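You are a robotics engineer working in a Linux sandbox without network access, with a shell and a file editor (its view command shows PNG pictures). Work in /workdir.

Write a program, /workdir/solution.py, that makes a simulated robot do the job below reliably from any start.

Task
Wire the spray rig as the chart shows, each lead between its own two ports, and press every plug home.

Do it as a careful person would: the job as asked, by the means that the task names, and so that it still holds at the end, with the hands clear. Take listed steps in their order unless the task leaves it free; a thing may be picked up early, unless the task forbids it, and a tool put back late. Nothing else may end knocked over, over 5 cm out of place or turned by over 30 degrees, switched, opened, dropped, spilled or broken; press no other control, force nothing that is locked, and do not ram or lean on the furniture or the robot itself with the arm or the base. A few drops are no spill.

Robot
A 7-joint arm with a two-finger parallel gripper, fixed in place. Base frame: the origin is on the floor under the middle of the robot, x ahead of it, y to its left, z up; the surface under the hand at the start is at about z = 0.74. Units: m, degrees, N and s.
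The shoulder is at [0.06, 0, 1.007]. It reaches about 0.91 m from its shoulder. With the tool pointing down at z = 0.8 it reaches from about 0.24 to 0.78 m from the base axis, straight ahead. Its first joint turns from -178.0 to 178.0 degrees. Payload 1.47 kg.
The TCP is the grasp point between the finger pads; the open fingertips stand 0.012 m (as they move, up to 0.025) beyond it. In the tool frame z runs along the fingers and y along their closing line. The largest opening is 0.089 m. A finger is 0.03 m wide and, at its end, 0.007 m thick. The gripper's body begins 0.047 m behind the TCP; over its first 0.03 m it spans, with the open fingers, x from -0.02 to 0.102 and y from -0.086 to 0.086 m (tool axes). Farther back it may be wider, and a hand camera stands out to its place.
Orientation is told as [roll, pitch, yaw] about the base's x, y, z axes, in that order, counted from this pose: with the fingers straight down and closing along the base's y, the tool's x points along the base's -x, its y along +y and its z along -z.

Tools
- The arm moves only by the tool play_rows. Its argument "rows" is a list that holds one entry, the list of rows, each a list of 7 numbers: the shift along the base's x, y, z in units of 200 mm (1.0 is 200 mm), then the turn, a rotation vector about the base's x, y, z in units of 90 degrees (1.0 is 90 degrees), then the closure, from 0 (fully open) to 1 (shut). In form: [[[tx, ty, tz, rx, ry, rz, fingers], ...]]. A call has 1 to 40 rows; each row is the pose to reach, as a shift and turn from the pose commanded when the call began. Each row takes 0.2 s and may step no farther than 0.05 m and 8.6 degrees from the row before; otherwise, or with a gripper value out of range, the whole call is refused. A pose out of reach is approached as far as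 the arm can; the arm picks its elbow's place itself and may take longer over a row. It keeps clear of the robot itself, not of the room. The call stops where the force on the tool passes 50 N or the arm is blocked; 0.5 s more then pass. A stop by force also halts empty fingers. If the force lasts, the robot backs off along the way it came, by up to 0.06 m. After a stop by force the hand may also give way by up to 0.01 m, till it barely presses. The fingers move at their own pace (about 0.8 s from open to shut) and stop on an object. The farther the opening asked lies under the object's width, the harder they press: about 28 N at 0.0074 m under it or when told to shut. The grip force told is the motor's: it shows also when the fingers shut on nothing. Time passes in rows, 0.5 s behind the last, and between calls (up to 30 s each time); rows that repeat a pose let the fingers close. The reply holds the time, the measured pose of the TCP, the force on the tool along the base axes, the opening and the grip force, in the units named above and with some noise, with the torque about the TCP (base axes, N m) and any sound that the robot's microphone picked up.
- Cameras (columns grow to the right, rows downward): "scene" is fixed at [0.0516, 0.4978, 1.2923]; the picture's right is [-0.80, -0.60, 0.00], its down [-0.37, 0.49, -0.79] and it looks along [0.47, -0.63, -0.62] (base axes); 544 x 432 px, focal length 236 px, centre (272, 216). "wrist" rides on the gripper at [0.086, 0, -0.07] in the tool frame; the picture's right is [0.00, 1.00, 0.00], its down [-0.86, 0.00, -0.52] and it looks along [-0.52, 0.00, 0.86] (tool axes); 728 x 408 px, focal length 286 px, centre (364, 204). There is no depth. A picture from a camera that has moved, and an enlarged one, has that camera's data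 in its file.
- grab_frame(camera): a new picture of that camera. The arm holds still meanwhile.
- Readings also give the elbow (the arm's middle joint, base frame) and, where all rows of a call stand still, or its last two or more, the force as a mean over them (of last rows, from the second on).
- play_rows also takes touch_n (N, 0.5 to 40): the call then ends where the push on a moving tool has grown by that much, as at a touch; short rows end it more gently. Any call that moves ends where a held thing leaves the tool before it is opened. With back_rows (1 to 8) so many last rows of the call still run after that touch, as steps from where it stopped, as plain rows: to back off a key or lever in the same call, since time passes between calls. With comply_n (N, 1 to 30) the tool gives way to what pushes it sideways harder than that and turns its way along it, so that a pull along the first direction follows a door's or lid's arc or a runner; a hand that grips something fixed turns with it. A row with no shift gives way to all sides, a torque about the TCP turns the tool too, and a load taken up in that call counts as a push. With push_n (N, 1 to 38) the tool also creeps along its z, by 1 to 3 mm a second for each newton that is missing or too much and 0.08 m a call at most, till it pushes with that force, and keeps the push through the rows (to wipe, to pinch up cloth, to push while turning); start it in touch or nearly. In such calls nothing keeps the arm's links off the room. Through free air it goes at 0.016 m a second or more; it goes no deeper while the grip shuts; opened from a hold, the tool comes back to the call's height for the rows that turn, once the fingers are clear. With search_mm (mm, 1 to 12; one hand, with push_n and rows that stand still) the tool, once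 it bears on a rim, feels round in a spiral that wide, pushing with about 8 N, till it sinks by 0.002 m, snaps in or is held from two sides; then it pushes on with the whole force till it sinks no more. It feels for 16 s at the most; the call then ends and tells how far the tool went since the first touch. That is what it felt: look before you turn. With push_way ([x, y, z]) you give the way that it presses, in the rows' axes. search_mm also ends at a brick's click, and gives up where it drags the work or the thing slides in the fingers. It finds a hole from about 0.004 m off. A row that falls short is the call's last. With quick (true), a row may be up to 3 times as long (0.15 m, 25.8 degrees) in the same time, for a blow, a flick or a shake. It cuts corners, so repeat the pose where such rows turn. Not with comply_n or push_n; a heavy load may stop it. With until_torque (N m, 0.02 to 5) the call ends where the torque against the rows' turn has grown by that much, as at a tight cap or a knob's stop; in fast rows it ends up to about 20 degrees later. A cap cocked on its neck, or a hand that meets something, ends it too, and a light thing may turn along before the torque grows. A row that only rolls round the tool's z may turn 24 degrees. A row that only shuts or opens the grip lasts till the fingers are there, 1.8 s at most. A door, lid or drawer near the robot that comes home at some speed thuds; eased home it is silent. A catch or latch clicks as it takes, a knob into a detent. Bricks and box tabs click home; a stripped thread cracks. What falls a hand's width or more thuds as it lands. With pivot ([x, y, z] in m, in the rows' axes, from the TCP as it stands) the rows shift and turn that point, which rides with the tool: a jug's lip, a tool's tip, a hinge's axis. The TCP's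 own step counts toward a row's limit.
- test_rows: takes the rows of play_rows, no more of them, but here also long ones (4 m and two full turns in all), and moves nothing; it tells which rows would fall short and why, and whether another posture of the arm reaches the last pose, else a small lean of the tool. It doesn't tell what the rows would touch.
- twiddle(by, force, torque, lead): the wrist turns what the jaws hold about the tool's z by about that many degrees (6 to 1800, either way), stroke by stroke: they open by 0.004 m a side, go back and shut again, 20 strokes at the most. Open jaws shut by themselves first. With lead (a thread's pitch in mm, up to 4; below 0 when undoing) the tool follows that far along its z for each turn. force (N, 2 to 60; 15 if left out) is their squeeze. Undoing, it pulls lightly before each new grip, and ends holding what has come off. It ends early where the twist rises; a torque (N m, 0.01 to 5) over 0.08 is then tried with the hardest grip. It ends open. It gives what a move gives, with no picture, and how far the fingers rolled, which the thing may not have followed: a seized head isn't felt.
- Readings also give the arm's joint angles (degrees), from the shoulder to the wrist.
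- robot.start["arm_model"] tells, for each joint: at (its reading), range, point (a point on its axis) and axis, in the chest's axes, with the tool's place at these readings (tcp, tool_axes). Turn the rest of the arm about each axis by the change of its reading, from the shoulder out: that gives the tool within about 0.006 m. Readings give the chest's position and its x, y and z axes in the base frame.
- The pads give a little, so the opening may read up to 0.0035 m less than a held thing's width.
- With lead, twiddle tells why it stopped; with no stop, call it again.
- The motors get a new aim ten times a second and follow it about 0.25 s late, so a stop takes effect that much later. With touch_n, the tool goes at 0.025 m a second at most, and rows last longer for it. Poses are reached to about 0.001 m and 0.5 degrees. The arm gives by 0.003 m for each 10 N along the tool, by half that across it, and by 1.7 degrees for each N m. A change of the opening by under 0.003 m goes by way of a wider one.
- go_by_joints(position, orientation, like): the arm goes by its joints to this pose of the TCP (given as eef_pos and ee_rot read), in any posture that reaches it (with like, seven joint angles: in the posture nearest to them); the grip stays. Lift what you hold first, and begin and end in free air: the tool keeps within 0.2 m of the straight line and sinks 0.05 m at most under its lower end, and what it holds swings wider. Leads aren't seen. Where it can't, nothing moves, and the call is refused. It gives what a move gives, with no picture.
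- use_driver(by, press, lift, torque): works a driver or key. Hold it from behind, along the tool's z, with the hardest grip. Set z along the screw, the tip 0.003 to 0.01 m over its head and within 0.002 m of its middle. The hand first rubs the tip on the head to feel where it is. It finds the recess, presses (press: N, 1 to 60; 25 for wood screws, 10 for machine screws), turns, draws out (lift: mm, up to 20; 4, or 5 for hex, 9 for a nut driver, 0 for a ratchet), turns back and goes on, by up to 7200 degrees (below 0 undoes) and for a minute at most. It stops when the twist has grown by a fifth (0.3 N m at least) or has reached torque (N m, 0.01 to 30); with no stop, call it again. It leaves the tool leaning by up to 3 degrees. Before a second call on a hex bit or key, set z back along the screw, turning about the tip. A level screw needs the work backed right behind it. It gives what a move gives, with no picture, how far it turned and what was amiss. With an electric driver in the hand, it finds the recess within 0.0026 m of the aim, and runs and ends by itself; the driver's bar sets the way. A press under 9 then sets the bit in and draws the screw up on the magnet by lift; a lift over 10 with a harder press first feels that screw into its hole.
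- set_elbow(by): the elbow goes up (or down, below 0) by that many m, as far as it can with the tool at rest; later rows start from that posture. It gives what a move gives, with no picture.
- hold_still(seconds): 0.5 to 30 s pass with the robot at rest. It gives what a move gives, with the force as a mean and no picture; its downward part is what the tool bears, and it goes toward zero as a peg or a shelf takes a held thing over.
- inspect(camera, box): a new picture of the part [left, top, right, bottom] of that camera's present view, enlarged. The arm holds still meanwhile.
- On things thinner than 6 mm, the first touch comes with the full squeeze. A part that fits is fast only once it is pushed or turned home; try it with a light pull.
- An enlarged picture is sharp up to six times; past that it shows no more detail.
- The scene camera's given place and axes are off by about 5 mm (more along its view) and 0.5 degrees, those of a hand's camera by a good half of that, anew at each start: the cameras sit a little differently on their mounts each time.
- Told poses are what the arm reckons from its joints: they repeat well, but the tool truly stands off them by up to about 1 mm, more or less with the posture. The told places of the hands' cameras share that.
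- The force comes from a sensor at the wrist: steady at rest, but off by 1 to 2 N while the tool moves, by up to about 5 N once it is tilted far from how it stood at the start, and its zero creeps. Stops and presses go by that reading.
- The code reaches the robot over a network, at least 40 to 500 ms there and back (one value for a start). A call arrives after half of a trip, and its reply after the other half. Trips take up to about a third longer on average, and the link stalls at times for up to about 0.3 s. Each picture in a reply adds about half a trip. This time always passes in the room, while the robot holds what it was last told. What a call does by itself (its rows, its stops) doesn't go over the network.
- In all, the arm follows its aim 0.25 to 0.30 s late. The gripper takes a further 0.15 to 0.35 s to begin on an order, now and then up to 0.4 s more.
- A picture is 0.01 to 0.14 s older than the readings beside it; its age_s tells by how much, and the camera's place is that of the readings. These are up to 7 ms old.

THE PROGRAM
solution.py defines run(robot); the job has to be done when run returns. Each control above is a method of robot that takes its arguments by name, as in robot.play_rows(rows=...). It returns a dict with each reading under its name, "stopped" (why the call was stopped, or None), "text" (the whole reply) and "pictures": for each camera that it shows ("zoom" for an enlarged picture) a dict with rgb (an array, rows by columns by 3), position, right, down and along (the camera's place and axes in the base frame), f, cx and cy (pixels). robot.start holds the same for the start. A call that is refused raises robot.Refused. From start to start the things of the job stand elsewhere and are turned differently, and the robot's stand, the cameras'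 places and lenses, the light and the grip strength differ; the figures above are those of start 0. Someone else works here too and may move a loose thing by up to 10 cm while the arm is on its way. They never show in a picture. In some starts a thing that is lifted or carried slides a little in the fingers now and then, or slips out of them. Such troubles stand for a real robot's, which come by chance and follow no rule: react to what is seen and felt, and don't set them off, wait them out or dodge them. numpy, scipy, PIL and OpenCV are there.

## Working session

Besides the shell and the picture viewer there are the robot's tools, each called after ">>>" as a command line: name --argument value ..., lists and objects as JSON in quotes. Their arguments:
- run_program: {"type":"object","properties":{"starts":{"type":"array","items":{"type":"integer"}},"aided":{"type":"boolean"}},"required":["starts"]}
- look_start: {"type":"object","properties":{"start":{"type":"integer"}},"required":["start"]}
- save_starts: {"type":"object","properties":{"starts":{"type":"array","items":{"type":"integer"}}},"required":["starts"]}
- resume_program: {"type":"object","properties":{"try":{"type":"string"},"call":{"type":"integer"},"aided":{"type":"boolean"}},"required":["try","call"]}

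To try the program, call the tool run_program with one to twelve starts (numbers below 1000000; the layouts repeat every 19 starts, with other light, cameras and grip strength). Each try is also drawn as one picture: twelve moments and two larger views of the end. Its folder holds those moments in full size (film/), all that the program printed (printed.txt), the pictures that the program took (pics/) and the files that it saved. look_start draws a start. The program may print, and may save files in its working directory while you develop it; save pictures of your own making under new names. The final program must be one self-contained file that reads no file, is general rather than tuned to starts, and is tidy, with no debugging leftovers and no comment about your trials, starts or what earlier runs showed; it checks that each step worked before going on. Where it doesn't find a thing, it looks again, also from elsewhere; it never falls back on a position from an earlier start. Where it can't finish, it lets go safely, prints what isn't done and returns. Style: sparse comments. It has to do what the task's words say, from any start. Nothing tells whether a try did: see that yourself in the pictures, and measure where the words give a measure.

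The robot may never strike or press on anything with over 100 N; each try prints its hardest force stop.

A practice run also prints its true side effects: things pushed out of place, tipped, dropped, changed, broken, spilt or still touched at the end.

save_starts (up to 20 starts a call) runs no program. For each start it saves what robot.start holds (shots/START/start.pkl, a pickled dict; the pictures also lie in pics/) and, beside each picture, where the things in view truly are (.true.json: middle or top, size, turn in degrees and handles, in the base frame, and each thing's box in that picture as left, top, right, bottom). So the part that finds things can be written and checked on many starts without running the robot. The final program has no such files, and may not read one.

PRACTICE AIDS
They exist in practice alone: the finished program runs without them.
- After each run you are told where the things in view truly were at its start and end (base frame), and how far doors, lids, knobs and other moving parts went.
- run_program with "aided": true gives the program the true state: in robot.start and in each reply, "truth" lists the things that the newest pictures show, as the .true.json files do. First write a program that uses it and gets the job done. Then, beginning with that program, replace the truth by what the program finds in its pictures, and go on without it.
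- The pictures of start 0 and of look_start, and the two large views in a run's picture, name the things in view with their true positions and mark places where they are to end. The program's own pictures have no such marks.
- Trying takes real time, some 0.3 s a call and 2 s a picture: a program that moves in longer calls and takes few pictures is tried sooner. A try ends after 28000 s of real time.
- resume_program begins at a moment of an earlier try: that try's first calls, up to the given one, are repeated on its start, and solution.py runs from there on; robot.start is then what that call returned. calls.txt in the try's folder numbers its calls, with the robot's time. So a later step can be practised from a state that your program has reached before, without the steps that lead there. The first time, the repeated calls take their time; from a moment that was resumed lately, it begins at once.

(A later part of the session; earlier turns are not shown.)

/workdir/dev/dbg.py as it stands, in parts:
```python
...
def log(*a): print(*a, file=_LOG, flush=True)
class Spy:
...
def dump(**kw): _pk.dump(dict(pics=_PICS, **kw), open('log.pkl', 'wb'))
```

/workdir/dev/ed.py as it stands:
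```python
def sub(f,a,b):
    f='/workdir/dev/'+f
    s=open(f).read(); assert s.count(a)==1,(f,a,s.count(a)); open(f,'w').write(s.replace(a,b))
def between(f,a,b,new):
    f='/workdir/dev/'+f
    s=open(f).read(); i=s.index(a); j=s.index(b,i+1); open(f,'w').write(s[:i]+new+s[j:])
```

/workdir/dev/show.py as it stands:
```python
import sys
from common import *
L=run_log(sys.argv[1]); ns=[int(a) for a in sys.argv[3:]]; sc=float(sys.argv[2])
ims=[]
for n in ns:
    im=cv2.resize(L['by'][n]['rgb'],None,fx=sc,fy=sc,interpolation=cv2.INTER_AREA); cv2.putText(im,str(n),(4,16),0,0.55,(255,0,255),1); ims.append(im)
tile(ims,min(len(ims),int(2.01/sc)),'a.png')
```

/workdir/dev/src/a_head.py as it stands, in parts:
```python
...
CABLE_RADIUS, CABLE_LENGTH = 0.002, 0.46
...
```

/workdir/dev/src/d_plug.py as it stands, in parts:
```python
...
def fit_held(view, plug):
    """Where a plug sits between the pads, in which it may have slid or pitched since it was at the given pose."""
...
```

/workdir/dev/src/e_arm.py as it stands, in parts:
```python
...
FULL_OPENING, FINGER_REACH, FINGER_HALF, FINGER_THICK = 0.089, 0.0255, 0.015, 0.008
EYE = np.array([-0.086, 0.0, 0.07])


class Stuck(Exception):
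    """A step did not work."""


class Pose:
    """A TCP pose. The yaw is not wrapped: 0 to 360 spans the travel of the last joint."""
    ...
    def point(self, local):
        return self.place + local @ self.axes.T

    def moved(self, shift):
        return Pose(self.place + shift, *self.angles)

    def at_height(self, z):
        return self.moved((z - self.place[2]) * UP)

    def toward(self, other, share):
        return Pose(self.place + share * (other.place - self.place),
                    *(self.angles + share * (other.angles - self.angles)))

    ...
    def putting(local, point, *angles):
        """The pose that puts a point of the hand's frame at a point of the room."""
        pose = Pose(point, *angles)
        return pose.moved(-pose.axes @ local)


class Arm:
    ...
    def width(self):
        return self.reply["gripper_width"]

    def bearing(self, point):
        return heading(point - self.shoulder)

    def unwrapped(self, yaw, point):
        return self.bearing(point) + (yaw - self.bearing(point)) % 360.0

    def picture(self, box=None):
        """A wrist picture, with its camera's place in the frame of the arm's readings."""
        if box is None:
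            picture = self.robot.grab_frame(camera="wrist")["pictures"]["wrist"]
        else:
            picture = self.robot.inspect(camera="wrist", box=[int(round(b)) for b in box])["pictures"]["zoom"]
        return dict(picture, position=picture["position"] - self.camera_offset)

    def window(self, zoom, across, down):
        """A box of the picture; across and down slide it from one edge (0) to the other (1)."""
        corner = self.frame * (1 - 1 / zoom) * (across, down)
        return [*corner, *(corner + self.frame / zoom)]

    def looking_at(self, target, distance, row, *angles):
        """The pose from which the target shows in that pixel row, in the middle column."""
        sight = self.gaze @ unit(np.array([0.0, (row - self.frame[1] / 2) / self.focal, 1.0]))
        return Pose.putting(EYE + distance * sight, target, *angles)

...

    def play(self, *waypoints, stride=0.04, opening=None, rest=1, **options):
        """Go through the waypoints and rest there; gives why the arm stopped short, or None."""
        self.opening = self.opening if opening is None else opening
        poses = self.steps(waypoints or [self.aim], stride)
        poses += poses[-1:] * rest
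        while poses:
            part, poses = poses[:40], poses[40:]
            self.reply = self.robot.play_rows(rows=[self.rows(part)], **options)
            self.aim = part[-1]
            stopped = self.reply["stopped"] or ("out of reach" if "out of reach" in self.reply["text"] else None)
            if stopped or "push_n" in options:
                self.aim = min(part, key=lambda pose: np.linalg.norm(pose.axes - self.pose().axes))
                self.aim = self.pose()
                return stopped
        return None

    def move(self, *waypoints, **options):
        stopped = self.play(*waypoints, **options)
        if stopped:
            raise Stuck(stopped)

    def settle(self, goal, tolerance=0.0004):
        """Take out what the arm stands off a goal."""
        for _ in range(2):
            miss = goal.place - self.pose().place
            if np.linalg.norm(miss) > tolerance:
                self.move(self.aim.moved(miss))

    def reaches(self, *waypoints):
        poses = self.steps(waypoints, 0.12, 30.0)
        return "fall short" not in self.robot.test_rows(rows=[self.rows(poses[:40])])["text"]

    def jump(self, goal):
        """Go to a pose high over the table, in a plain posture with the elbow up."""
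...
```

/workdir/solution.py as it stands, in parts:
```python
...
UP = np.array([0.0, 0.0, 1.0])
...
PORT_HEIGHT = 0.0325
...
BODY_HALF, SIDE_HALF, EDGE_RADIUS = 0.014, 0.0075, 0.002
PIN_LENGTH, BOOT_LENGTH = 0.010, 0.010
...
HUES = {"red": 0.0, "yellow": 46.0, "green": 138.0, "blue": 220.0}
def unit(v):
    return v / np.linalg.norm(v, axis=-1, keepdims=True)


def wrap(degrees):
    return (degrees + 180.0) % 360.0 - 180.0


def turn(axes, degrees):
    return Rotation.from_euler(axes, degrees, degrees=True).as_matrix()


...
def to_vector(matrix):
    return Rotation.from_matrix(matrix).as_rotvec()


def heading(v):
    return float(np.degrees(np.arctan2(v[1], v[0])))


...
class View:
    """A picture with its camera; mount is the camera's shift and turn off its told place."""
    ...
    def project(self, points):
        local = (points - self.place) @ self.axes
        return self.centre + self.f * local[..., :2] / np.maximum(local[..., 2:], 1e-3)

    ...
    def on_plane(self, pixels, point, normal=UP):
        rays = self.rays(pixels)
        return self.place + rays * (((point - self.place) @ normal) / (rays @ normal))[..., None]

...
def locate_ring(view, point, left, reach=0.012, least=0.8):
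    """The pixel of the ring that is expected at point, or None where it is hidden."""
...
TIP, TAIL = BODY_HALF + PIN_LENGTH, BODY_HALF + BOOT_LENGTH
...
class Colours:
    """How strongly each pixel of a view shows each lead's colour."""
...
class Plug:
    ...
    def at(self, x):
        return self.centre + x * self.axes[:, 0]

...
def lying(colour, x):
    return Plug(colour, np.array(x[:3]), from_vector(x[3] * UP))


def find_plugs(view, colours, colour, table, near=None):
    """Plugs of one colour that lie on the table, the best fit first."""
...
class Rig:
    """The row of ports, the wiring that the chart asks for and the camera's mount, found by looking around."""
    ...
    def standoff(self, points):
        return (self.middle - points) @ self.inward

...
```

View /workdir/dev/a.png

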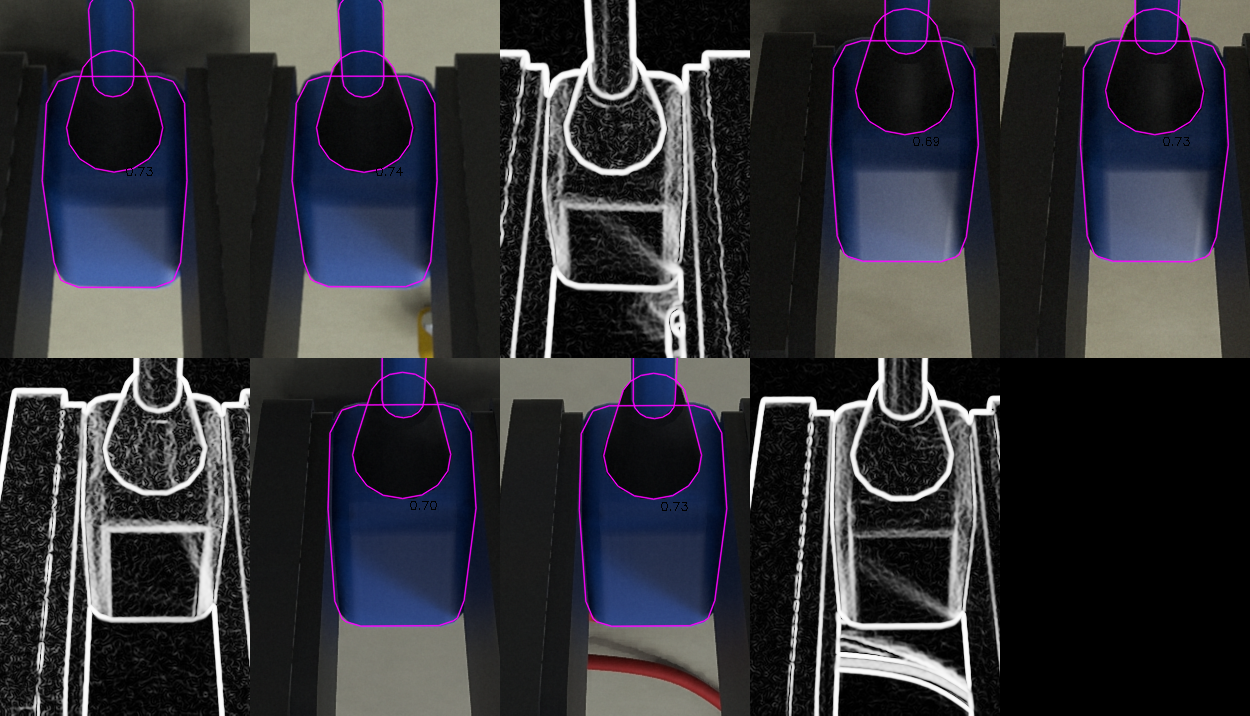

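```bash
cd /workdir/dev; python3 - <<'E'
from ed import *
sub('src/e_arm.py',"""EYE = np.array([-0.086, 0.0, 0.07])
""","""EYE = np.array([-0.086, 0.0, 0.07])
HEEL = np.array([-FINGER_HALF, 0.0, -FINGER_REACH])
WORK_OPENING, GRASP_LEAN = 0.024, 20.0
HAND = np.array([(x, side * y, z) for side in (-1, 1) for xs, y, z in (
    ((-0.015, 0.015), 0.020, -0.0255), ((-0.015, 0.015), 0.030, -0.008), ((-0.015, 0.015), 0.045, 0.025),
    ((-0.02, 0.02), 0.062, 0.05), ((-0.105, -0.07), 0.022, 0.047), ((-0.105,), 0.022, 0.09),
    ((-0.04, 0.04), 0.04, 0.11), ((-0.045, 0.045), 0.045, 0.2), ((-0.06, 0.06), 0.06, 0.32)) for x in xs])
""")
sub('src/e_arm.py',"""    def play(self, *waypoints, stride=0.04, opening=None, rest=1, **options):""","""    def play(self, *waypoints, stride=0.04, opening=None, rest=1, **options):""")
E
cat > src/g_job.py <<'E'
class Scene:
    """The loose plugs in some views, and the places of the table that each lead covers."""

    def __init__(self, rig):
        self.rig = rig
        self.plugs = {colour: [] for colour in HUES}
        self.points = {colour: np.zeros((0, 3)) for colour in HUES}

    def add(self, view, colours, plugged, wanted=tuple(HUES), near=lambda place: True):
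        rig = self.rig
        taken = [view.on_plane(view.project(plug.centre), (rig.table + SIDE_HALF) * UP) for plug in plugged]

        def loose(place):
            return rig.standoff(place) > -0.05 and near(place) and all(np.linalg.norm(place - t) > 0.012 for t in taken)

        for colour in HUES:
            points = view.on_plane(np.argwhere(colours.mask[colour])[:, ::-1], (rig.table + 0.004) * UP)
            points = np.vstack([self.points[colour], points[rig.standoff(points) > -0.06]])
            self.points[colour] = np.unique(np.round(points, 3), axis=0)
        for colour in wanted:
            known = self.plugs[colour]
            known += [plug for plug in find_plugs(view, colours, colour, rig.table, loose)
                      if all(np.linalg.norm(plug.centre - other.centre) > 0.013 for other in known)]

    def foreign(self, colour):
        return np.vstack([points for name, points in self.points.items() if name != colour])

    def clutter(self, colour, centre, yaw, own_half):
        """Square millimetres of lead where the fingers would come down, not counting what they are to take."""
        count = 0
        for name, points in self.points.items():
            along, across, _ = np.abs((points - centre) @ turn("z", yaw)).T
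            under = (along < FINGER_HALF + 0.001) & (across < WORK_OPENING / 2 + FINGER_THICK)
            count += np.count_nonzero(under & ((name != colour) | (across > own_half)))
        return count

    def cable(self, plug, step=0.005):
        """(length, place, direction) along a plug's cable, as far as it can be followed."""
        points, place, way = self.points[plug.colour] * (1, 1, 0), plug.at(-TAIL) * (1, 1, 0), -plug.axes[:, 0]
        for length in np.arange(step, 0.7 * CABLE_LENGTH, step):
            offsets = points - place
            distance = np.linalg.norm(offsets, axis=1)
            ahead = offsets[(distance > 0.004) & (distance < 0.02) & (offsets @ way > 0.75 * distance)]
            if len(ahead) < 4:
                return
            way = unit(np.median(unit(ahead), axis=0))
            place = place + step * way
            close = points[np.linalg.norm(points - place, axis=1) < 0.009]
            if len(close) > 10:
                middle = close.mean(axis=0)
                tangent = np.linalg.svd(close - middle, full_matrices=False)[2][0]
                yield length, middle + self.rig.table * UP, tangent * np.sign(tangent @ way)


class Job:
    def __init__(self, arm):
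        self.arm, self.rig = arm, Rig(arm)
        self.colour_of = {port: colour for colour, ports in self.rig.wiring.items() for port in ports}
        self.home = set()
        self.grip = None

    def view(self, box=None):
        return View(self.arm.picture(box), self.rig.mount)

    def seated(self, port, gap=0.0, roll=0.0):
        rig = self.rig
        return Plug(self.colour_of[port], rig.ports[port] - (BODY_HALF + gap) * rig.inward, turn("ZX", [rig.yaw, roll]))

    # ------------------------------------------------------------ looking

    def rise(self, height):
        if self.arm.aim.place[2] < self.rig.table + height:
            self.arm.move(self.arm.aim.at_height(self.rig.table + height), rest=0)

    def overview(self):
        arm, rig = self.arm, self.rig
        self.rise(0.2)
        middle = rig.middle - 0.16 * rig.inward - PORT_HEIGHT * UP
        arm.jump(arm.looking_at(middle, 0.48, 135, 180 + rig.yaw, -8))
        view, scene = self.view(arm.window(1.5, 0.5, 0.0)), Scene(rig)
        scene.add(view, Colours(view), [self.seated(port) for port in self.home])
        return scene

    def close_look(self, place, yaw, colour):
        arm, scene = self.arm, Scene(self.rig)
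        arm.move(arm.looking_at(place, 0.26, 100, yaw), opening=WORK_OPENING, rest=3)
        view = self.view(arm.window(2.25, 0.5, 0.04))
        scene.add(view, Colours(view), [self.seated(port) for port in self.home], [colour])
        return scene

    def look_at_grip(self):
        """Measure the held plug in the hand's frame; gives the view."""
        arm, pose = self.arm, self.arm.pose()
        view = self.view(arm.window(3.6, 0.5, 0.74))
        plug = fit_held(view, Plug(self.grip.colour, pose.point(self.grip.centre), pose.axes @ self.grip.axes))
        centre = (plug.centre - pose.place) @ pose.axes
        log('grip', (centre - self.grip.centre) @ self.grip.axes * 1000, np.degrees(to_vector(pose.axes.T @ plug.axes)), plug.score)
        self.grip = Plug(plug.colour, centre * (1, 0, 1), pose.axes.T @ plug.axes, plug.score)
        return view

    # ------------------------------------------------------------ planning

    def clearance(self, pose):
        """How far the hand stays off the rig and the plugs in it."""
        points = pose.point(HAND)
        height = points[:, 2] - self.rig.table
        room = (self.rig.standoff(points) + np.interp(height, (0.07, 0.08, 0.16, 0.18), (0, 0.005, 0.005, 0.08))).min()
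        for port in self.home:
            body = self.seated(port).at(np.linspace(-0.035, 0.01, 6)[:, None])
            room = min(room, np.linalg.norm(points[:, None] - body, axis=2).min() - 0.018)
        return room

    def grasp_pose(self, plug):
        heel = plug.at(-BODY_HALF - 0.003) - SIDE_HALF * UP
        return Pose.putting(HEEL, heel, self.arm.unwrapped(plug.yaw, plug.centre), GRASP_LEAN)

    def port_for(self, plug, plugs):
        """The port that leaves no loop in the lead."""
        ports = [port for port in self.rig.wiring[plug.colour] if port not in self.home]
        other = next((other for other in plugs if other is not plug), plug)
        return ports[0 if np.cross(plug.axes[:, 0] + other.axes[:, 0], plug.centre - other.centre)[2] > 0 else -1]

    def step(self, scene):
        """Free or connect the plug whose turn it is: those by the rig go first, before cables come to lie over them."""
        plugs = [plug for colour, ports in self.rig.wiring.items()
                 for plug in scene.plugs[colour][:len(set(ports) - self.home)]]
        if not plugs:
            raise Stuck("no loose plug is in sight")
        plugs.sort(key=lambda p: (self.clearance(self.grasp_pose(p)) > 0.003,
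                                  not self.home & set(self.rig.wiring[p.colour]), self.rig.standoff(p.centre)))
        plug = plugs[0]
        log('STEP', [(p.colour, p.centre[:2].round(3).tolist(), round(p.yaw), round(p.score, 2)) for p in plugs])
        log('   ', self.clearance(self.grasp_pose(plug)), scene.clutter(plug.colour, plug.at(-0.003), plug.yaw, 0.014))
        if self.clearance(self.grasp_pose(plug)) > 0.003 and scene.clutter(plug.colour, plug.at(-0.003), plug.yaw, 0.014) < 12:
            self.pick(plug)
            self.connect(self.port_for(plug, scene.plugs[plug.colour]))
        else:
            self.draw_free(plug, scene)

    # ------------------------------------------------------------ handling

    def take(self, pose):
        """Feel down to the table at a grasp pose and shut the fingers."""
        arm = self.arm
        arm.move(pose.moved(0.09 * UP), pose.moved(0.045 * UP), rest=0)
        arm.move(pose.moved(0.02 * UP), stride=0.015, rest=2)
        arm.settle(pose.moved(0.02 * UP))
        arm.play(arm.aim.moved(-0.024 * UP), stride=0.002, touch_n=2.5)
        short = arm.pose().place[2] - pose.place[2]
        log('short', short)
        if short > 0.005:
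            raise Stuck("the fingers came down on something")
        arm.move(arm.aim.moved(0.0007 * UP))
        arm.move(opening=0.0, rest=2)

    def pick(self, plug):
        arm = self.arm
        scene = self.close_look(plug.centre, self.grasp_pose(plug).angles[0], plug.colour)
        plug = next((p for p in scene.plugs[plug.colour] if np.linalg.norm(p.centre - plug.centre) < 0.012), None)
        if plug is None:
            raise Stuck("the plug is no longer where it was")
        self.take(self.grasp_pose(plug))
        if abs(arm.width() - 2 * SIDE_HALF) > 0.002:
            raise Stuck("the fingers did not shut on the plug alone")
        pose = arm.pose()
        self.grip = Plug(plug.colour, (plug.centre - pose.place) @ pose.axes * (1, 0, 1), turn("y", pose.angles[1]))
        arm.move(arm.aim.moved(0.01 * UP), rest=2)
        self.look_at_grip()

    def let_go(self):
        arm = self.arm
        arm.play(opening=max(WORK_OPENING, arm.width() + 0.006), rest=2)
        self.grip = None
        arm.play(arm.aim.moved(0.05 * arm.aim.axes[:, 2]), stride=0.015, rest=0)

    def cable_hold(self, plug, scene):
        """The nearest place along a plug's cable where the hand can take it: (length, place, pose)."""
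        holds = []
        for length, place, way in scene.cable(plug):
            for flip in (180, 0):
                pose = Pose(place + FINGER_REACH * UP, self.arm.unwrapped(heading(way) + flip, place))
                if length > 0.022 and self.clearance(pose) > 0.003:
                    cost = length + 0.004 * scene.clutter(plug.colour, place, heading(way), 0.009)
                    holds.append((cost + 1e-4 * abs(pose.angles[0] - 180), length, place, pose))
        if not holds:
            raise Stuck(f"the {plug.colour} lead cannot be taken hold of")
        return min(holds, key=lambda hold: hold[0])[1:]

    def drag_goal(self, plug, scene, length, place, pose):
        """Where to draw a held cable so that its trailing plug ends in the open."""
        rig, others = self.rig, cKDTree(scene.foreign(plug.colour))
        anchors = [self.seated(port).at(-TAIL) for port in self.home if self.colour_of[port] == plug.colour]
        rod, goals = (plug.centre - place) * (1, 1, 0), []
        for direction in range(0, 360, 15):
            way, trailing = turn("z", direction)[:, 0], rod
            for distance in np.arange(0.01, 0.33, 0.01) if way @ unit(rod) < 0.3 else ():
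                trailing = unit(trailing - 0.01 * way) * min(np.linalg.norm(trailing - 0.01 * way), length + TAIL)
                end = place + distance * way
                left = lying(plug.colour, [*(end + trailing + SIDE_HALF * UP), np.radians(heading(trailing))])
                yaw = pose.angles[0] + wrap(heading(trailing) - heading(rod)) * (length < 0.1)
                goal = Pose(pose.place + distance * way + 0.02 * UP, np.clip(yaw, *self.arm.bearing(end) + np.r_[12, 348]))
                if (self.clearance(goal) < 0.01 or not 0.3 < np.hypot(*end[:2]) < 0.72
                        or any(np.linalg.norm(end - anchor) > CABLE_LENGTH - length - 0.03 for anchor in anchors)):
                    continue
                cramped = max(0.05 - others.query(left.centre)[0], 0) + 2 * max(0.035 - self.clearance(self.grasp_pose(left)), 0)
                goals.append((distance + 8 * cramped, goal))
        if not goals:
            raise Stuck(f"there is no room to draw the {plug.colour} lead free")
        return min(goals, key=lambda goal: goal[0])[1]

    def draw_free(self, plug, scene):
        arm = self.arm
        length, place, pose = self.cable_hold(plug, scene)
        goal = self.drag_goal(plug, scene, length, place, pose)
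        log('DRAW', length, place, pose.angles, goal.place, goal.angles)
        seen = self.close_look(place, pose.angles[0], plug.colour).points[plug.colour]
        if np.count_nonzero(np.linalg.norm(seen - place, axis=1) < 0.009) < 20:
            raise Stuck("the cable is no longer where it was")
        self.take(pose)
        arm.move(arm.aim.moved(0.02 * UP), touch_n=6)
        arm.play(Pose(goal.place, *pose.angles).toward(arm.aim, 0.6), goal, touch_n=5)
        self.arm.picture()
        arm.play(arm.aim.at_height(pose.place[2] + 0.003), touch_n=3)
        self.let_go()

    def facing(self, port, gap, turns, roll, aside=0.0):
        """The pose that holds the plug in line with a port, its body a gap off the face."""
        lean = np.degrees(to_vector(self.grip.axes)[1])
        return Pose.putting(self.grip.centre, self.seated(port, gap).centre + aside, self.rig.yaw + 360 * turns, lean, roll)

    def route(self, port):
        """A way to a port that the arm can follow, with the hand rolled about the pin where reach asks for it."""
        arm, rig = self.arm, self.rig
        lifted = arm.aim.at_height(rig.table + 0.1)
        clear = lifted.moved(-max(0.11 - rig.standoff(lifted.place), 0) * rig.inward)
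        nearest = int(arm.aim.angles[0] - rig.yaw > 180)
        for turns, roll in itertools.product((nearest, 1 - nearest), (0, -15, 15, -30, 30, -42, 42)):
            way = [lifted, clear, self.facing(port, 0.09, turns, roll).at_height(lifted.place[2]),
                   self.facing(port, 0.03, turns, roll)]
            beyond = self.facing(port, -0.015, turns, roll)
            if arm.reaches(*way, Pose(beyond.place, *beyond.angles + (8 * turns - 4, 0, 0))):
                return way, turns, roll
        raise Stuck("the port is out of reach")

    def connect(self, port):
        arm, rig = self.arm, self.rig
        way, turns, roll = self.route(port)
        log('CONNECT', port, turns, roll)
        arm.move(*way, touch_n=6, rest=3)
        view = self.look_at_grip()
        pixel = locate_ring(view, rig.ports[port], rig.left, 0.003, 0.006)
        aside = 0.0 if pixel is None else view.on_plane(pixel, rig.middle, rig.inward) - rig.ports[port]
        log('aside', aside)
        ready = self.facing(port, PIN_LENGTH + 0.005, turns, roll, aside)
        arm.move(ready, stride=0.008, rest=2)
        arm.settle(ready)
        arm.play(arm.aim.moved((PIN_LENGTH + 0.018) * rig.inward), stride=0.0015, touch_n=17)
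        gap = rig.standoff(arm.pose().point(self.grip.centre)) - BODY_HALF
        log('GAP', gap, 'snap' in arm.reply['text'])
        if 'snap' not in arm.reply['text']:
            arm.move(self.facing(port, 0.12, turns, roll))
            raise Stuck("no snap")
        self.home.add(port)
        self.let_go()


def run(robot):
    job = Job(Arm(robot))
    _STATE['job'] = job
    for _ in range(14):
        try:
            scene = job.overview()
            if len(job.home) == 8:
                break
            job.step(scene)
        except Stuck as trouble:
            log('STUCK', trouble)
            print(trouble)
            job.let_go()
    print(sorted(job.home), _STATE['t'])
E
cat >> dbg.py <<'E'
_run = run
def run(robot):
    try: _run(Spy(robot))
    finally:
        j = _STATE.get('job'); dump(mount=j and j.rig.mount, ports=j and j.rig.ports, offset=j and j.arm.camera_offset)
E
cat > build.sh <<'E'
cd /workdir/dev; cat src/*.py dbg.py > ../solution.py; python3 -m py_compile ../solution.py
E
sh build.sh
```

```text
(no output)
```

>>> run_program --starts '[5,2]' --aided true

```text
start 5: the program ran to its end; ended at 447 s after 201 calls; force stops 0; side effects: none; picture: runs/007_start5/film.png
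truly, at the start (base frame, m): red lead middle [0.58, 0.019, 0.743]; red plug middle [0.536, -0.117, 0.747], turned -26.0 degrees; red plug middle [0.584, -0.124, 0.747], turned -36.0 degrees; blue lead middle [0.47, -0.349, 0.743]; blue plug middle [0.438, -0.21, 0.747], turned -167.0 degrees; blue plug middle [0.486, -0.207, 0.747], turned -170.0 degrees; yellow lead middle [0.419, 0.101, 0.743]; yellow plug middle [0.481, -0.027, 0.747], turned 9.0 degrees; yellow plug middle [0.52, 0.001, 0.747], turned 55.0 degrees; green lead middle [0.589, -0.336, 0.743]; green plug middle [0.562, -0.196, 0.747], turned -42.0 degrees; green plug middle [0.61, -0.195, 0.747], turned -20.0 degrees
truly, at the end (base frame, m): red lead middle [0.592, 0.035, 0.76]; red plug middle [0.665, -0.126, 0.772], turned 19.0 degrees; red plug middle [0.665, 0.16, 0.773], turned -6.0 degrees; blue lead middle [0.535, -0.071, 0.753]; blue plug middle [0.665, 0.04, 0.773], turned -156.0 degrees; blue plug middle [0.666, -0.174, 0.772], turned -161.0 degrees; yellow lead middle [0.541, -0.209, 0.758]; yellow plug middle [0.665, -0.34, 0.772], turned 84.0 degrees; yellow plug middle [0.665, -0.078, 0.772], turned -32.0 degrees; green lead middle [0.596, -0.363, 0.761]; green plug middle [0.665, -0.222, 0.773], turned 178.0 degrees; green plug middle [0.665, -0.46, 0.772], turned 172.0 degrees; wiring chart middle [0.874, -0.152, 0.918], turned -91.0 degrees
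[0, 1, 2, 3, 4, 5, 6, 7] 446.1

start 2: the program ran to its end; ended at 580 s after 278 calls; force stops 0; side effects: none; picture: runs/007_start2/film.png
truly, at the start (base frame, m): red lead middle [0.643, 0.118, 0.743]; red plug middle [0.594, -0.016, 0.747], turned -28.0 degrees; red plug middle [0.641, -0.025, 0.747], turned -39.0 degrees; blue lead middle [0.576, -0.262, 0.744]; blue plug middle [0.476, -0.156, 0.747], turned 59.0 degrees; blue plug middle [0.519, -0.134, 0.747], turned 51.0 degrees; yellow lead middle [0.493, 0.232, 0.743]; yellow plug middle [0.55, 0.101, 0.747], turned 7.0 degrees; yellow plug middle [0.59, 0.127, 0.747], turned 52.0 degrees; green lead middle [0.618, -0.266, 0.745]; green plug middle [0.587, -0.123, 0.747], turned -80.0 degrees; green plug middle [0.638, -0.132, 0.747], turned -59.0 degrees
truly, at the end (base frame, m): red lead middle [0.641, 0.085, 0.757]; red plug middle [0.716, -0.076, 0.772], turned -23.0 degrees; red plug middle [0.716, 0.21, 0.772], turned 12.0 degrees; blue lead middle [0.64, -0.074, 0.761]; blue plug middle [0.715, -0.124, 0.772], turned -176.0 degrees; blue plug middle [0.716, 0.09, 0.772], turned -164.0 degrees; yellow lead middle [0.6, -0.142, 0.757]; yellow plug middle [0.715, -0.289, 0.772], turned -95.0 degrees; yellow plug middle [0.715, -0.029, 0.772], turned 104.0 degrees; green lead middle [0.638, -0.26, 0.76]; green plug middle [0.716, -0.172, 0.772], turned 91.0 degrees; green plug middle [0.716, -0.409, 0.772], turned 113.0 degrees; wiring chart middle [0.924, -0.065, 0.918], turned -91.0 degrees
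stopped in row 1: the held thing left the tool; the commanded pose is now the measured one
[0, 1, 2, 3, 4, 5, 6, 7] 579.4
```

```bash
cd /workdir/runs; sed -n 17,56p 007_start5/log.txt | cut -c1-330; grep -hE "^(grip|aside|GAP|short|CONNECT|DRAW|STUCK)" 007_start2/log.txt | cut -c1-150
```

```text
  #17 go_b  29.1 [0.5253, -0.15, 1.1328] [-0.1, 8.1, 179.7] F [-0.1, 0.3, -0.3] w 0.0888 [-33, -3, 13, 95, 3, 80, -19] 
  #18 play  30.4 [0.5257, -0.1488, 1.1327] [0.4, 8.0, -179.8] F [-0.1, 0.3, 0.0] w 0.0888 [-33, -3, 13, 95, 3, 80, -19] ['mean force: [-0.12, 0.18, -0.19]']
  #19 inspect
STEP [('green', [0.611, -0.195], 92, np.float64(0.79)), ('red', [0.585, -0.124], -98, np.float64(0.83)), ('green', [0.563, -0.196], 92, np.float64(0.75)), ('red', [0.537, -0.117], -99, np.float64(0.81)), ('yellow', [0.521, 0.001], -55, np.float64(0.77)), ('blue', [0.487, -0.207], 94, np.float64(0.74)), ('yellow', [0.482, -0.027]
    0.0052333270512042816 0
  #20 play  35.4 [0.6099, -0.1598, 0.9332] [0.1, -0.3, 92.1] F [0.2, 0.1, -0.2] w 0.024 [-24, 21, 9, 94, -3, 64, 74] ['mean force: [0.11, 0.26, -0.47]']
  #21 inspect
  #22 play  38.0 [0.6104, -0.2061, 0.8148] [0.1, -20.1, 91.8] F [0.2, 0.4, -0.6] w 0.024 [-36, 40, 13, 86, 10, 64, 57] 
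  #23 play  39.5 [0.6107, -0.2065, 0.7901] [0.1, -20.1, 91.8] F [0.3, 0.6, -0.5] w 0.024 [-36, 42, 12, 86, 10, 61, 56] ['mean force: [0.21, 0.43, -0.66]']
  #24 play  40.7 [0.6103, -0.2075, 0.789] [0.1, -20.1, 91.8] F [0.0, 0.5, -0.4] w 0.024 [-36, 42, 12, 86, 10, 61, 56] 
  #25 play  41.9 [0.611, -0.2063, 0.7901] [0.1, -20.1, 91.8] F [0.0, 0.5, -0.5] w 0.024 [-36, 42, 12, 86, 10, 61, 56] 
  #26 play {'touch_n': 2.5} 45.3 [0.6111, -0.2064, 0.769] [0.1, -20.1, 91.8] F [-0.3, 0.4, 0.3] w 0.024 [-36, 44, 12, 86, 10, 59, 55] ["stopped in row 13: the force on the tool changed by as much as was asked; the commanded pose now lies on the row's line, as far along as the tool got"]
short -0.0007143935784588162
  #27 play  46.5 [0.6113, -0.2062, 0.7698] [0.1, -20.1, 91.8] F [0.2, 0.4, -0.3] w 0.024 [-36, 44, 12, 86, 10, 59, 55] 
  #28 play  48.4 [0.6113, -0.2063, 0.7698] [0.1, -20.1, 91.8] F [0.3, 0.4, -0.2] w 0.0152 [-36, 44, 12, 86, 10, 59, 55] ['mean force: [0.23, 0.45, -0.27]']
  #29 play  49.8 [0.6116, -0.2063, 0.7794] [0.1, -20.1, 91.8] F [0.2, 0.5, -0.7] w 0.0152 [-36, 43, 12, 86, 10, 60, 56] ['mean force: [0.1, 0.54, -0.61]']
  #30 inspect
grip [ 2.6303  0.7611 -1.0211] [-0.     18.9541  0.    ] 0.7152883877324447
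  #31 test_rows ['every row is in reach']
CONNECT 7 0 0
  #32 play {'touch_n': 6} 69.2 [0.6224, -0.4597, 0.7958] [0.0, -19.0, 0.0] F [-0.1, 0.2, 0.0] w 0.0152 [-37, 53, -7, 70, 26, 44, 122] ['mean force: [-0.18, 0.25, -0.15]']
  #33 inspect
grip [-0.2199  0.4    -0.3926] [-0.     19.2406  0.    ] 0.7743791250611747
aside [-0.     -0.0001 -0.0003]
  #34 play  71.4 [0.6372, -0.4601, 0.7955] [-0.1, -19.4, 0.0] F [-0.3, 0.4, -0.1] w 0.0152 [-36, 56, -7, 65, 26, 46, 123] ['mean force: [-0.21, 0.32, -0.05]']
  #35 play  72.5 [0.6371, -0.4612, 0.7968] [-0.1, -19.4, 0.1] F [-0.3, 0.3, -0.4] w 0.0152 [-37, 56, -7, 65, 26, 46, 123] 
  #36 play  73.7 [0.6374, -0.4599, 0.7957] [-0.1, -19.3, 0.1] F [-0.4, 0.1, -0.2] w 0.0148 [-36, 56, -7, 65, 26, 46, 123] 
  #37 play {'touch_n': 17} 78.0 [0.6551, -0.461, 0.7952] [-0.1, -19.0, -0.1] F [-1.2, -1.5, -0.7] w 0.0148 [-36, 60, -8, 58, 25, 49, 126] ['heard: snap', "stopped in row 18: the force on the tool changed by as much as was asked; the commanded pose now lies on the row's line, as far along as the tool got"]
GAP -0.0027340868252665514 True
  #38 play  80.2 [0.6554, -0.4599, 0.7954] [-0.1, -19.0, -0.1] F [-0.2, 0.2, 0.0] w 0.024 [-36, 60, -8, 58, 25, 49, 126] ['mean force: [-0.51, -0.72, -0.31]']
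  #39 play  81.9 [0.6389, -0.4601, 0.8432] [-0.1, -19.0, -0.1] F [-0.2, 0.2, -0.1] w 0.024 [-36, 52, -9, 64, 25, 51, 125] 
  #40 play  83.4 [0.6386, -0.4599, 0.9414] [-0.1, -19.3, -0.2] F [-0.3, 0.4, 0.5] w 0.024 [-36, 48, -10, 55, 23, 63, 129] 
  #41 go_b  87.3 [0.5259, -0.1493, 1.1329] [0.1, 7.9, 179.8] F [-0.2, 0.4, -0.4] w 0.024 [-21, -3, 2, 95, 2, 80, -19] 
  #42 play  89.2 [0.5247, -0.1494, 1.1328] [0.0, 7.9, 179.7] F [-0.3, 0.2, -0.5] w 0.0884 [-21, -3, 2, 95, 2, 80, -19] ['mean force: [-0.34, 0.24, -0.43]']
  #43 inspect
STEP [('green', [0.566, -0.258], 104, np.float64(0.73)), ('red', [0.585, -0.124], -98, np.float64(0.84)), ('red', [0.537, -0.117], -98, np.float64(0.81)), ('yellow', [0.521, 0.001], -55, np.float64(0.76)), ('blue', [0.487, -0.207], 94, np.float64(0.73)), ('yellow', [0.482, -0.027], -55, np.float64(0.76)), ('blue', [0.439, -0.21]
    0.041509423230414996 0
  #44 play  93.6 [0.5573, -0.224, 0.9332] [0.0, 0.2, 104.3] F [0.1, 0.4, -0.4] w 0.024 [-21, 15, -2, 102, 0, 61, 51] ['mean force: [0.14, 0.19, -0.53]']
  #45 inspect
  #46 play  95.9 [0.5681, -0.2693, 0.8155] [-0.2, -19.8, 104.3] F [0.3, 0.6, -0.1] w 0.024 [-32, 41, -1, 82, 14, 71, 36] 
short -0.0002706526959890265
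grip [ 2.8547  1.1503 -1.004 ] [ 0.     18.9541 -0.    ] 0.7868872217639009
CONNECT 0 1 0
grip [ 0.6     0.2942 -0.15  ] [ 0.     18.9541 -0.    ] 0.7971446600538636
aside [-0.     -0.0003 -0.0004]
GAP -0.0023228442990541 True
short -5.503569832943089e-05
grip [ 2.522   0.4714 -0.7754] [ 0.     18.7679  0.    ] 0.7782150825461582
CONNECT 3 1 0
grip [ 0.3758  0.3957 -0.1457] [ 0.     18.7679  0.    ] 0.7960329342664317
aside [ 0.      0.0001 -0.0003]
GAP -0.0022591049290429793 True
short 1.4331059723815542e-05
grip [ 3.7064 -0.4165 -0.6578] [-0.     18.5812  0.    ] 0.6041268279280063
CONNECT 7 0 0
grip [-0.3841  0.4068  0.5499] [-0.     19.4406  0.    ] 0.7456782171117016
aside [0.     0.0004 0.0002]
GAP -0.0029712431168057406 True
short 0.000157257062649796
grip [ 2.3661 -0.7037 -0.6416] [-0.     18.9541  0.    ] 0.6538653609391215
CONNECT 5 0 0
grip [ 0.847   0.4913 -0.1117] [-0.     18.9541  0.    ] 0.7501185811923395
aside [ 0.      0.0004 -0.    ]
GAP -0.0026941093638303184 True
short -0.0002797474847447967
grip [ 2.7026  0.5683 -0.4211] [ 0.     19.1541 -0.    ] 0.7653633927756025
CONNECT 2 1 0
grip [ 1.3412  0.2885 -0.0339] [ 0.     18.2947 -0.    ] 0.8005831625329195
aside [0.     0.0001 0.0001]
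GAP -0.002832305095270951 True
DRAW 0.095 [ 0.5821 -0.0702  0.74  ] [233.247   0.      0.   ] [ 0.5114 -0.1409  0.7855] [213.7148   0.       0.    ]
short -0.00017019412440888448
short -0.0002121840111709572
grip [ 4.4651 -0.226  -0.5123] [-0.     20.7597 -0.    ] 0.7557668130757115
CONNECT 6 0 0
grip [0.0655 0.4    0.1349] [-0.     20.7597 -0.    ] 0.7909732583478494
aside [0.     0.0002 0.0004]
GAP -0.0032586244252152535 True
DRAW 0.025 [ 0.5502 -0.1815  0.74  ] [121.5302   0.       0.    ] [ 0.4654 -0.2663  0.7855] [53.8594  0.      0.    ]
short 0.003229805875591185
DRAW 0.025 [ 0.5284 -0.2037  0.74  ] [146.1064   0.       0.    ] [ 0.4577 -0.2744  0.7855] [66.7293  0.      0.    ]
short 0.003629805875591141
STUCK stopped in row 1: the held thing left the tool; the commanded pose is now the measured one
DRAW 0.025 [ 0.5253 -0.2067  0.74  ] [161.9741   0.       0.    ] [ 0.4803 -0.2846  0.7855] [91.6916  0.      0.    ]
short 0.003429805875591163
short 0.0001626179555345164
grip [ 2.0319 -0.3087 -0.4169] [-0.     18.7541 -0.    ] 0.6568898586848338
CONNECT 4 0 0
grip [ 1.5171  0.2859 -0.1353] [-0.     18.7541 -0.    ] 0.7760472060357769
aside [-0.     -0.0001  0.0002]
GAP -0.0024628764051100923 True
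short 4.9386200071332986e-05
grip [ 2.0547 -0.1111 -0.3717] [-0.     18.7541 -0.    ] 0.7079902410189994
CONNECT 1 1 0
grip [0.9413 0.2929 0.0628] [-0.     18.7541 -0.    ] 0.7311597350076887
aside [-0.     -0.0001 -0.0002]
GAP -0.00197111733457799 True
```

View /workdir/runs/007_start2/film.png

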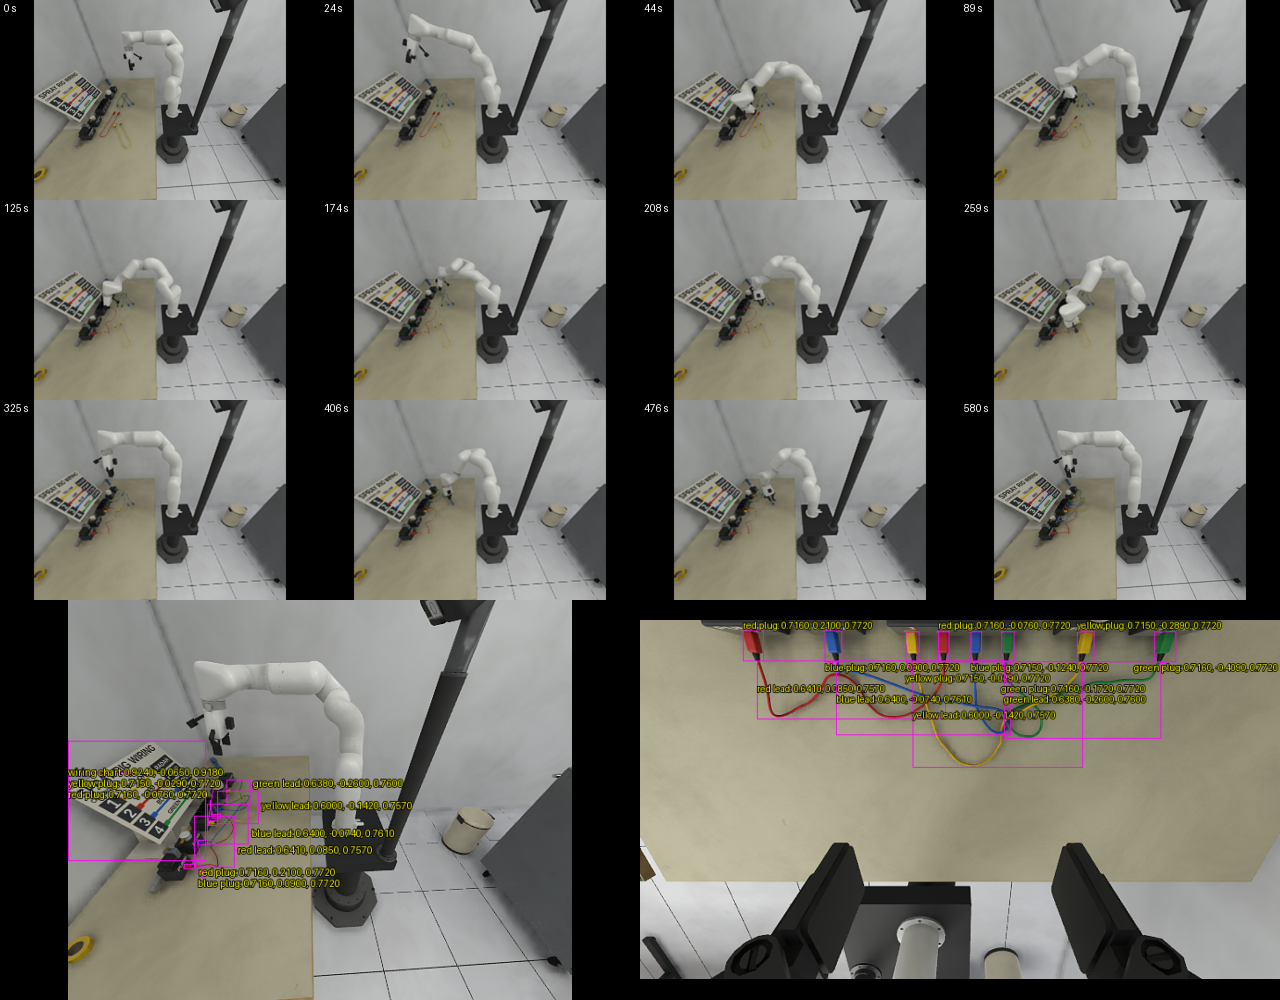

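```bash
cd /workdir/runs; grep -nE "^(STEP|DRAW|STUCK|short)|inspect|grab|^    " 007_start2/log.txt | sed -n 47,90p | cut -c1-200; grep -A12 -m1 "^DRAW 0.025" 007_start2/log.txt | cut -c1-250
```

```text
175:DRAW 0.095 [ 0.5821 -0.0702  0.74  ] [233.247   0.      0.   ] [ 0.5114 -0.1409  0.7855] [213.7148   0.       0.    ]
177:  #134 inspect
183:short -0.00017019412440888448
188:  #144 grab_frame
195:  #151 inspect
196:STEP [('yellow', [0.603, -0.058], 60, np.float64(0.83)), ('blue', [0.476, -0.156], 126, np.float64(0.71))]
197:    0.032911466328617994 4
199:  #153 inspect
205:short -0.0002121840111709572
209:  #162 inspect
214:  #165 inspect
227:  #175 inspect
228:STEP [('blue', [0.525, -0.14], 123, np.float64(0.76)), ('blue', [0.475, -0.156], 127, np.float64(0.71))]
229:    0.06989727798661345 40
230:DRAW 0.025 [ 0.5502 -0.1815  0.74  ] [121.5302   0.       0.    ] [ 0.4654 -0.2663  0.7855] [53.8594  0.      0.    ]
232:  #177 inspect
238:short 0.003229805875591185
243:  #187 grab_frame
250:  #194 inspect
251:STEP [('blue', [0.49, -0.175], 141, np.float64(0.69))]
252:    0.0747485332511816 32
253:DRAW 0.025 [ 0.5284 -0.2037  0.74  ] [146.1064   0.       0.    ] [ 0.4577 -0.2744  0.7855] [66.7293  0.      0.    ]
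255:  #196 inspect
259:short 0.003629805875591141
263:STUCK stopped in row 1: the held thing left the tool; the commanded pose is now the measured one
269:  #208 inspect
270:STEP [('blue', [0.484, -0.183], 156, np.float64(0.72)), ('blue', [0.475, -0.155], 130, np.float64(0.63))]
271:    0.06619064494774649 23
272:DRAW 0.025 [ 0.5253 -0.2067  0.74  ] [161.9741   0.       0.    ] [ 0.4803 -0.2846  0.7855] [91.6916  0.      0.    ]
274:  #210 inspect
278:short 0.003429805875591163
283:  #218 grab_frame
290:  #225 inspect
291:STEP [('blue', [0.474, -0.154], 129, np.float64(0.72)), ('blue', [0.461, -0.217], 159, np.float64(0.72))]
292:    0.10025668376051379 0
294:  #227 inspect
300:short 0.0001626179555345164
304:  #236 inspect
309:  #239 inspect
322:  #249 inspect
323:STEP [('blue', [0.464, -0.203], 177, np.float64(0.73))]
324:    0.07107448549975391 0
326:  #251 inspect
330:short 4.9386200071332986e-05
DRAW 0.025 [ 0.5502 -0.1815  0.74  ] [121.5302   0.       0.    ] [ 0.4654 -0.2663  0.7855] [53.8594  0.      0.    ]
  #176 play  387.8 [0.5317, -0.151, 0.9247] [0.1, 0.0, 121.6] F [0.1, -0.1, 0.2] w 0.024 [-12, 7, -5, 115, 0, 57, 40] ['mean force: [0.15, -0.04, 0.08]']
  #177 inspect
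  #178 play  390.1 [0.5504, -0.1823, 0.8102] [0.1, 0.0, 121.6] F [0.1, 0.0, 0.2] w 0.024 [-14, 22, -6, 115, 3, 42, 35] 
  #179 play  391.6 [0.55, -0.1813, 0.7848] [0.1, 0.0, 121.6] F [0.1, 0.1, 0.2] w 0.024 [-14, 25, -6, 116, 4, 39, 35] ['mean force: [0.09, 0.12, 0.17]']
  #180 play  392.8 [0.5503, -0.1815, 0.7863] [0.1, 0.0, 121.6] F [0.0, 0.0, 0.0] w 0.024 [-14, 25, -6, 116, 4, 39, 35] 
  #181 play  394.1 [0.5502, -0.1812, 0.785] [0.1, 0.0, 121.6] F [0.0, 0.1, 0.1] w 0.024 [-14, 25, -6, 116, 4, 39, 35] 
  #182 play {'touch_n': 2.5} 397.1 [0.5508, -0.1815, 0.7687] [0.1, 0.0, 121.6] F [-0.2, 0.2, 1.1] w 0.024 [-14, 27, -5, 116, 4, 37, 35] ["stopped in row 11: the force on the tool changed by as much as was asked; the commanded pose now lies on the row
short 0.003229805875591185
  #183 play  398.4 [0.5508, -0.1815, 0.7688] [0.1, 0.0, 121.6] F [-0.2, 0.1, 0.8] w 0.024 [-14, 27, -5, 116, 4, 37, 35] 
  #184 play  400.3 [0.5508, -0.1815, 0.7688] [0.1, 0.0, 121.6] F [-0.2, 0.1, 0.3] w 0.0036 [-14, 27, -5, 116, 4, 37, 35] ['mean force: [-0.14, 0.1, 0.48]']
  #185 play {'touch_n': 6} 402.2 [0.5503, -0.1814, 0.7892] [0.1, 0.0, 121.6] F [0.0, 0.1, -0.2] w 0.0032 [-14, 24, -6, 115, 4, 39, 35] 
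  #186 play {'touch_n': 5} 405.6 [0.517, -0.218, 0.7894] [-0.4, 0.6, 119.6] F [-0.1, 0.2, -0.1] w 0.0032 [-17, 21, -7, 120, 4, 36, 31] ["stopped in row 4: the force on the tool changed by as much as was asked; the commanded pose now lies on the row's
```

```bash
cd /workdir/dev; python3 show.py 007_start2 1 175 177 187 194 208 218
```

```text
(no output)
```

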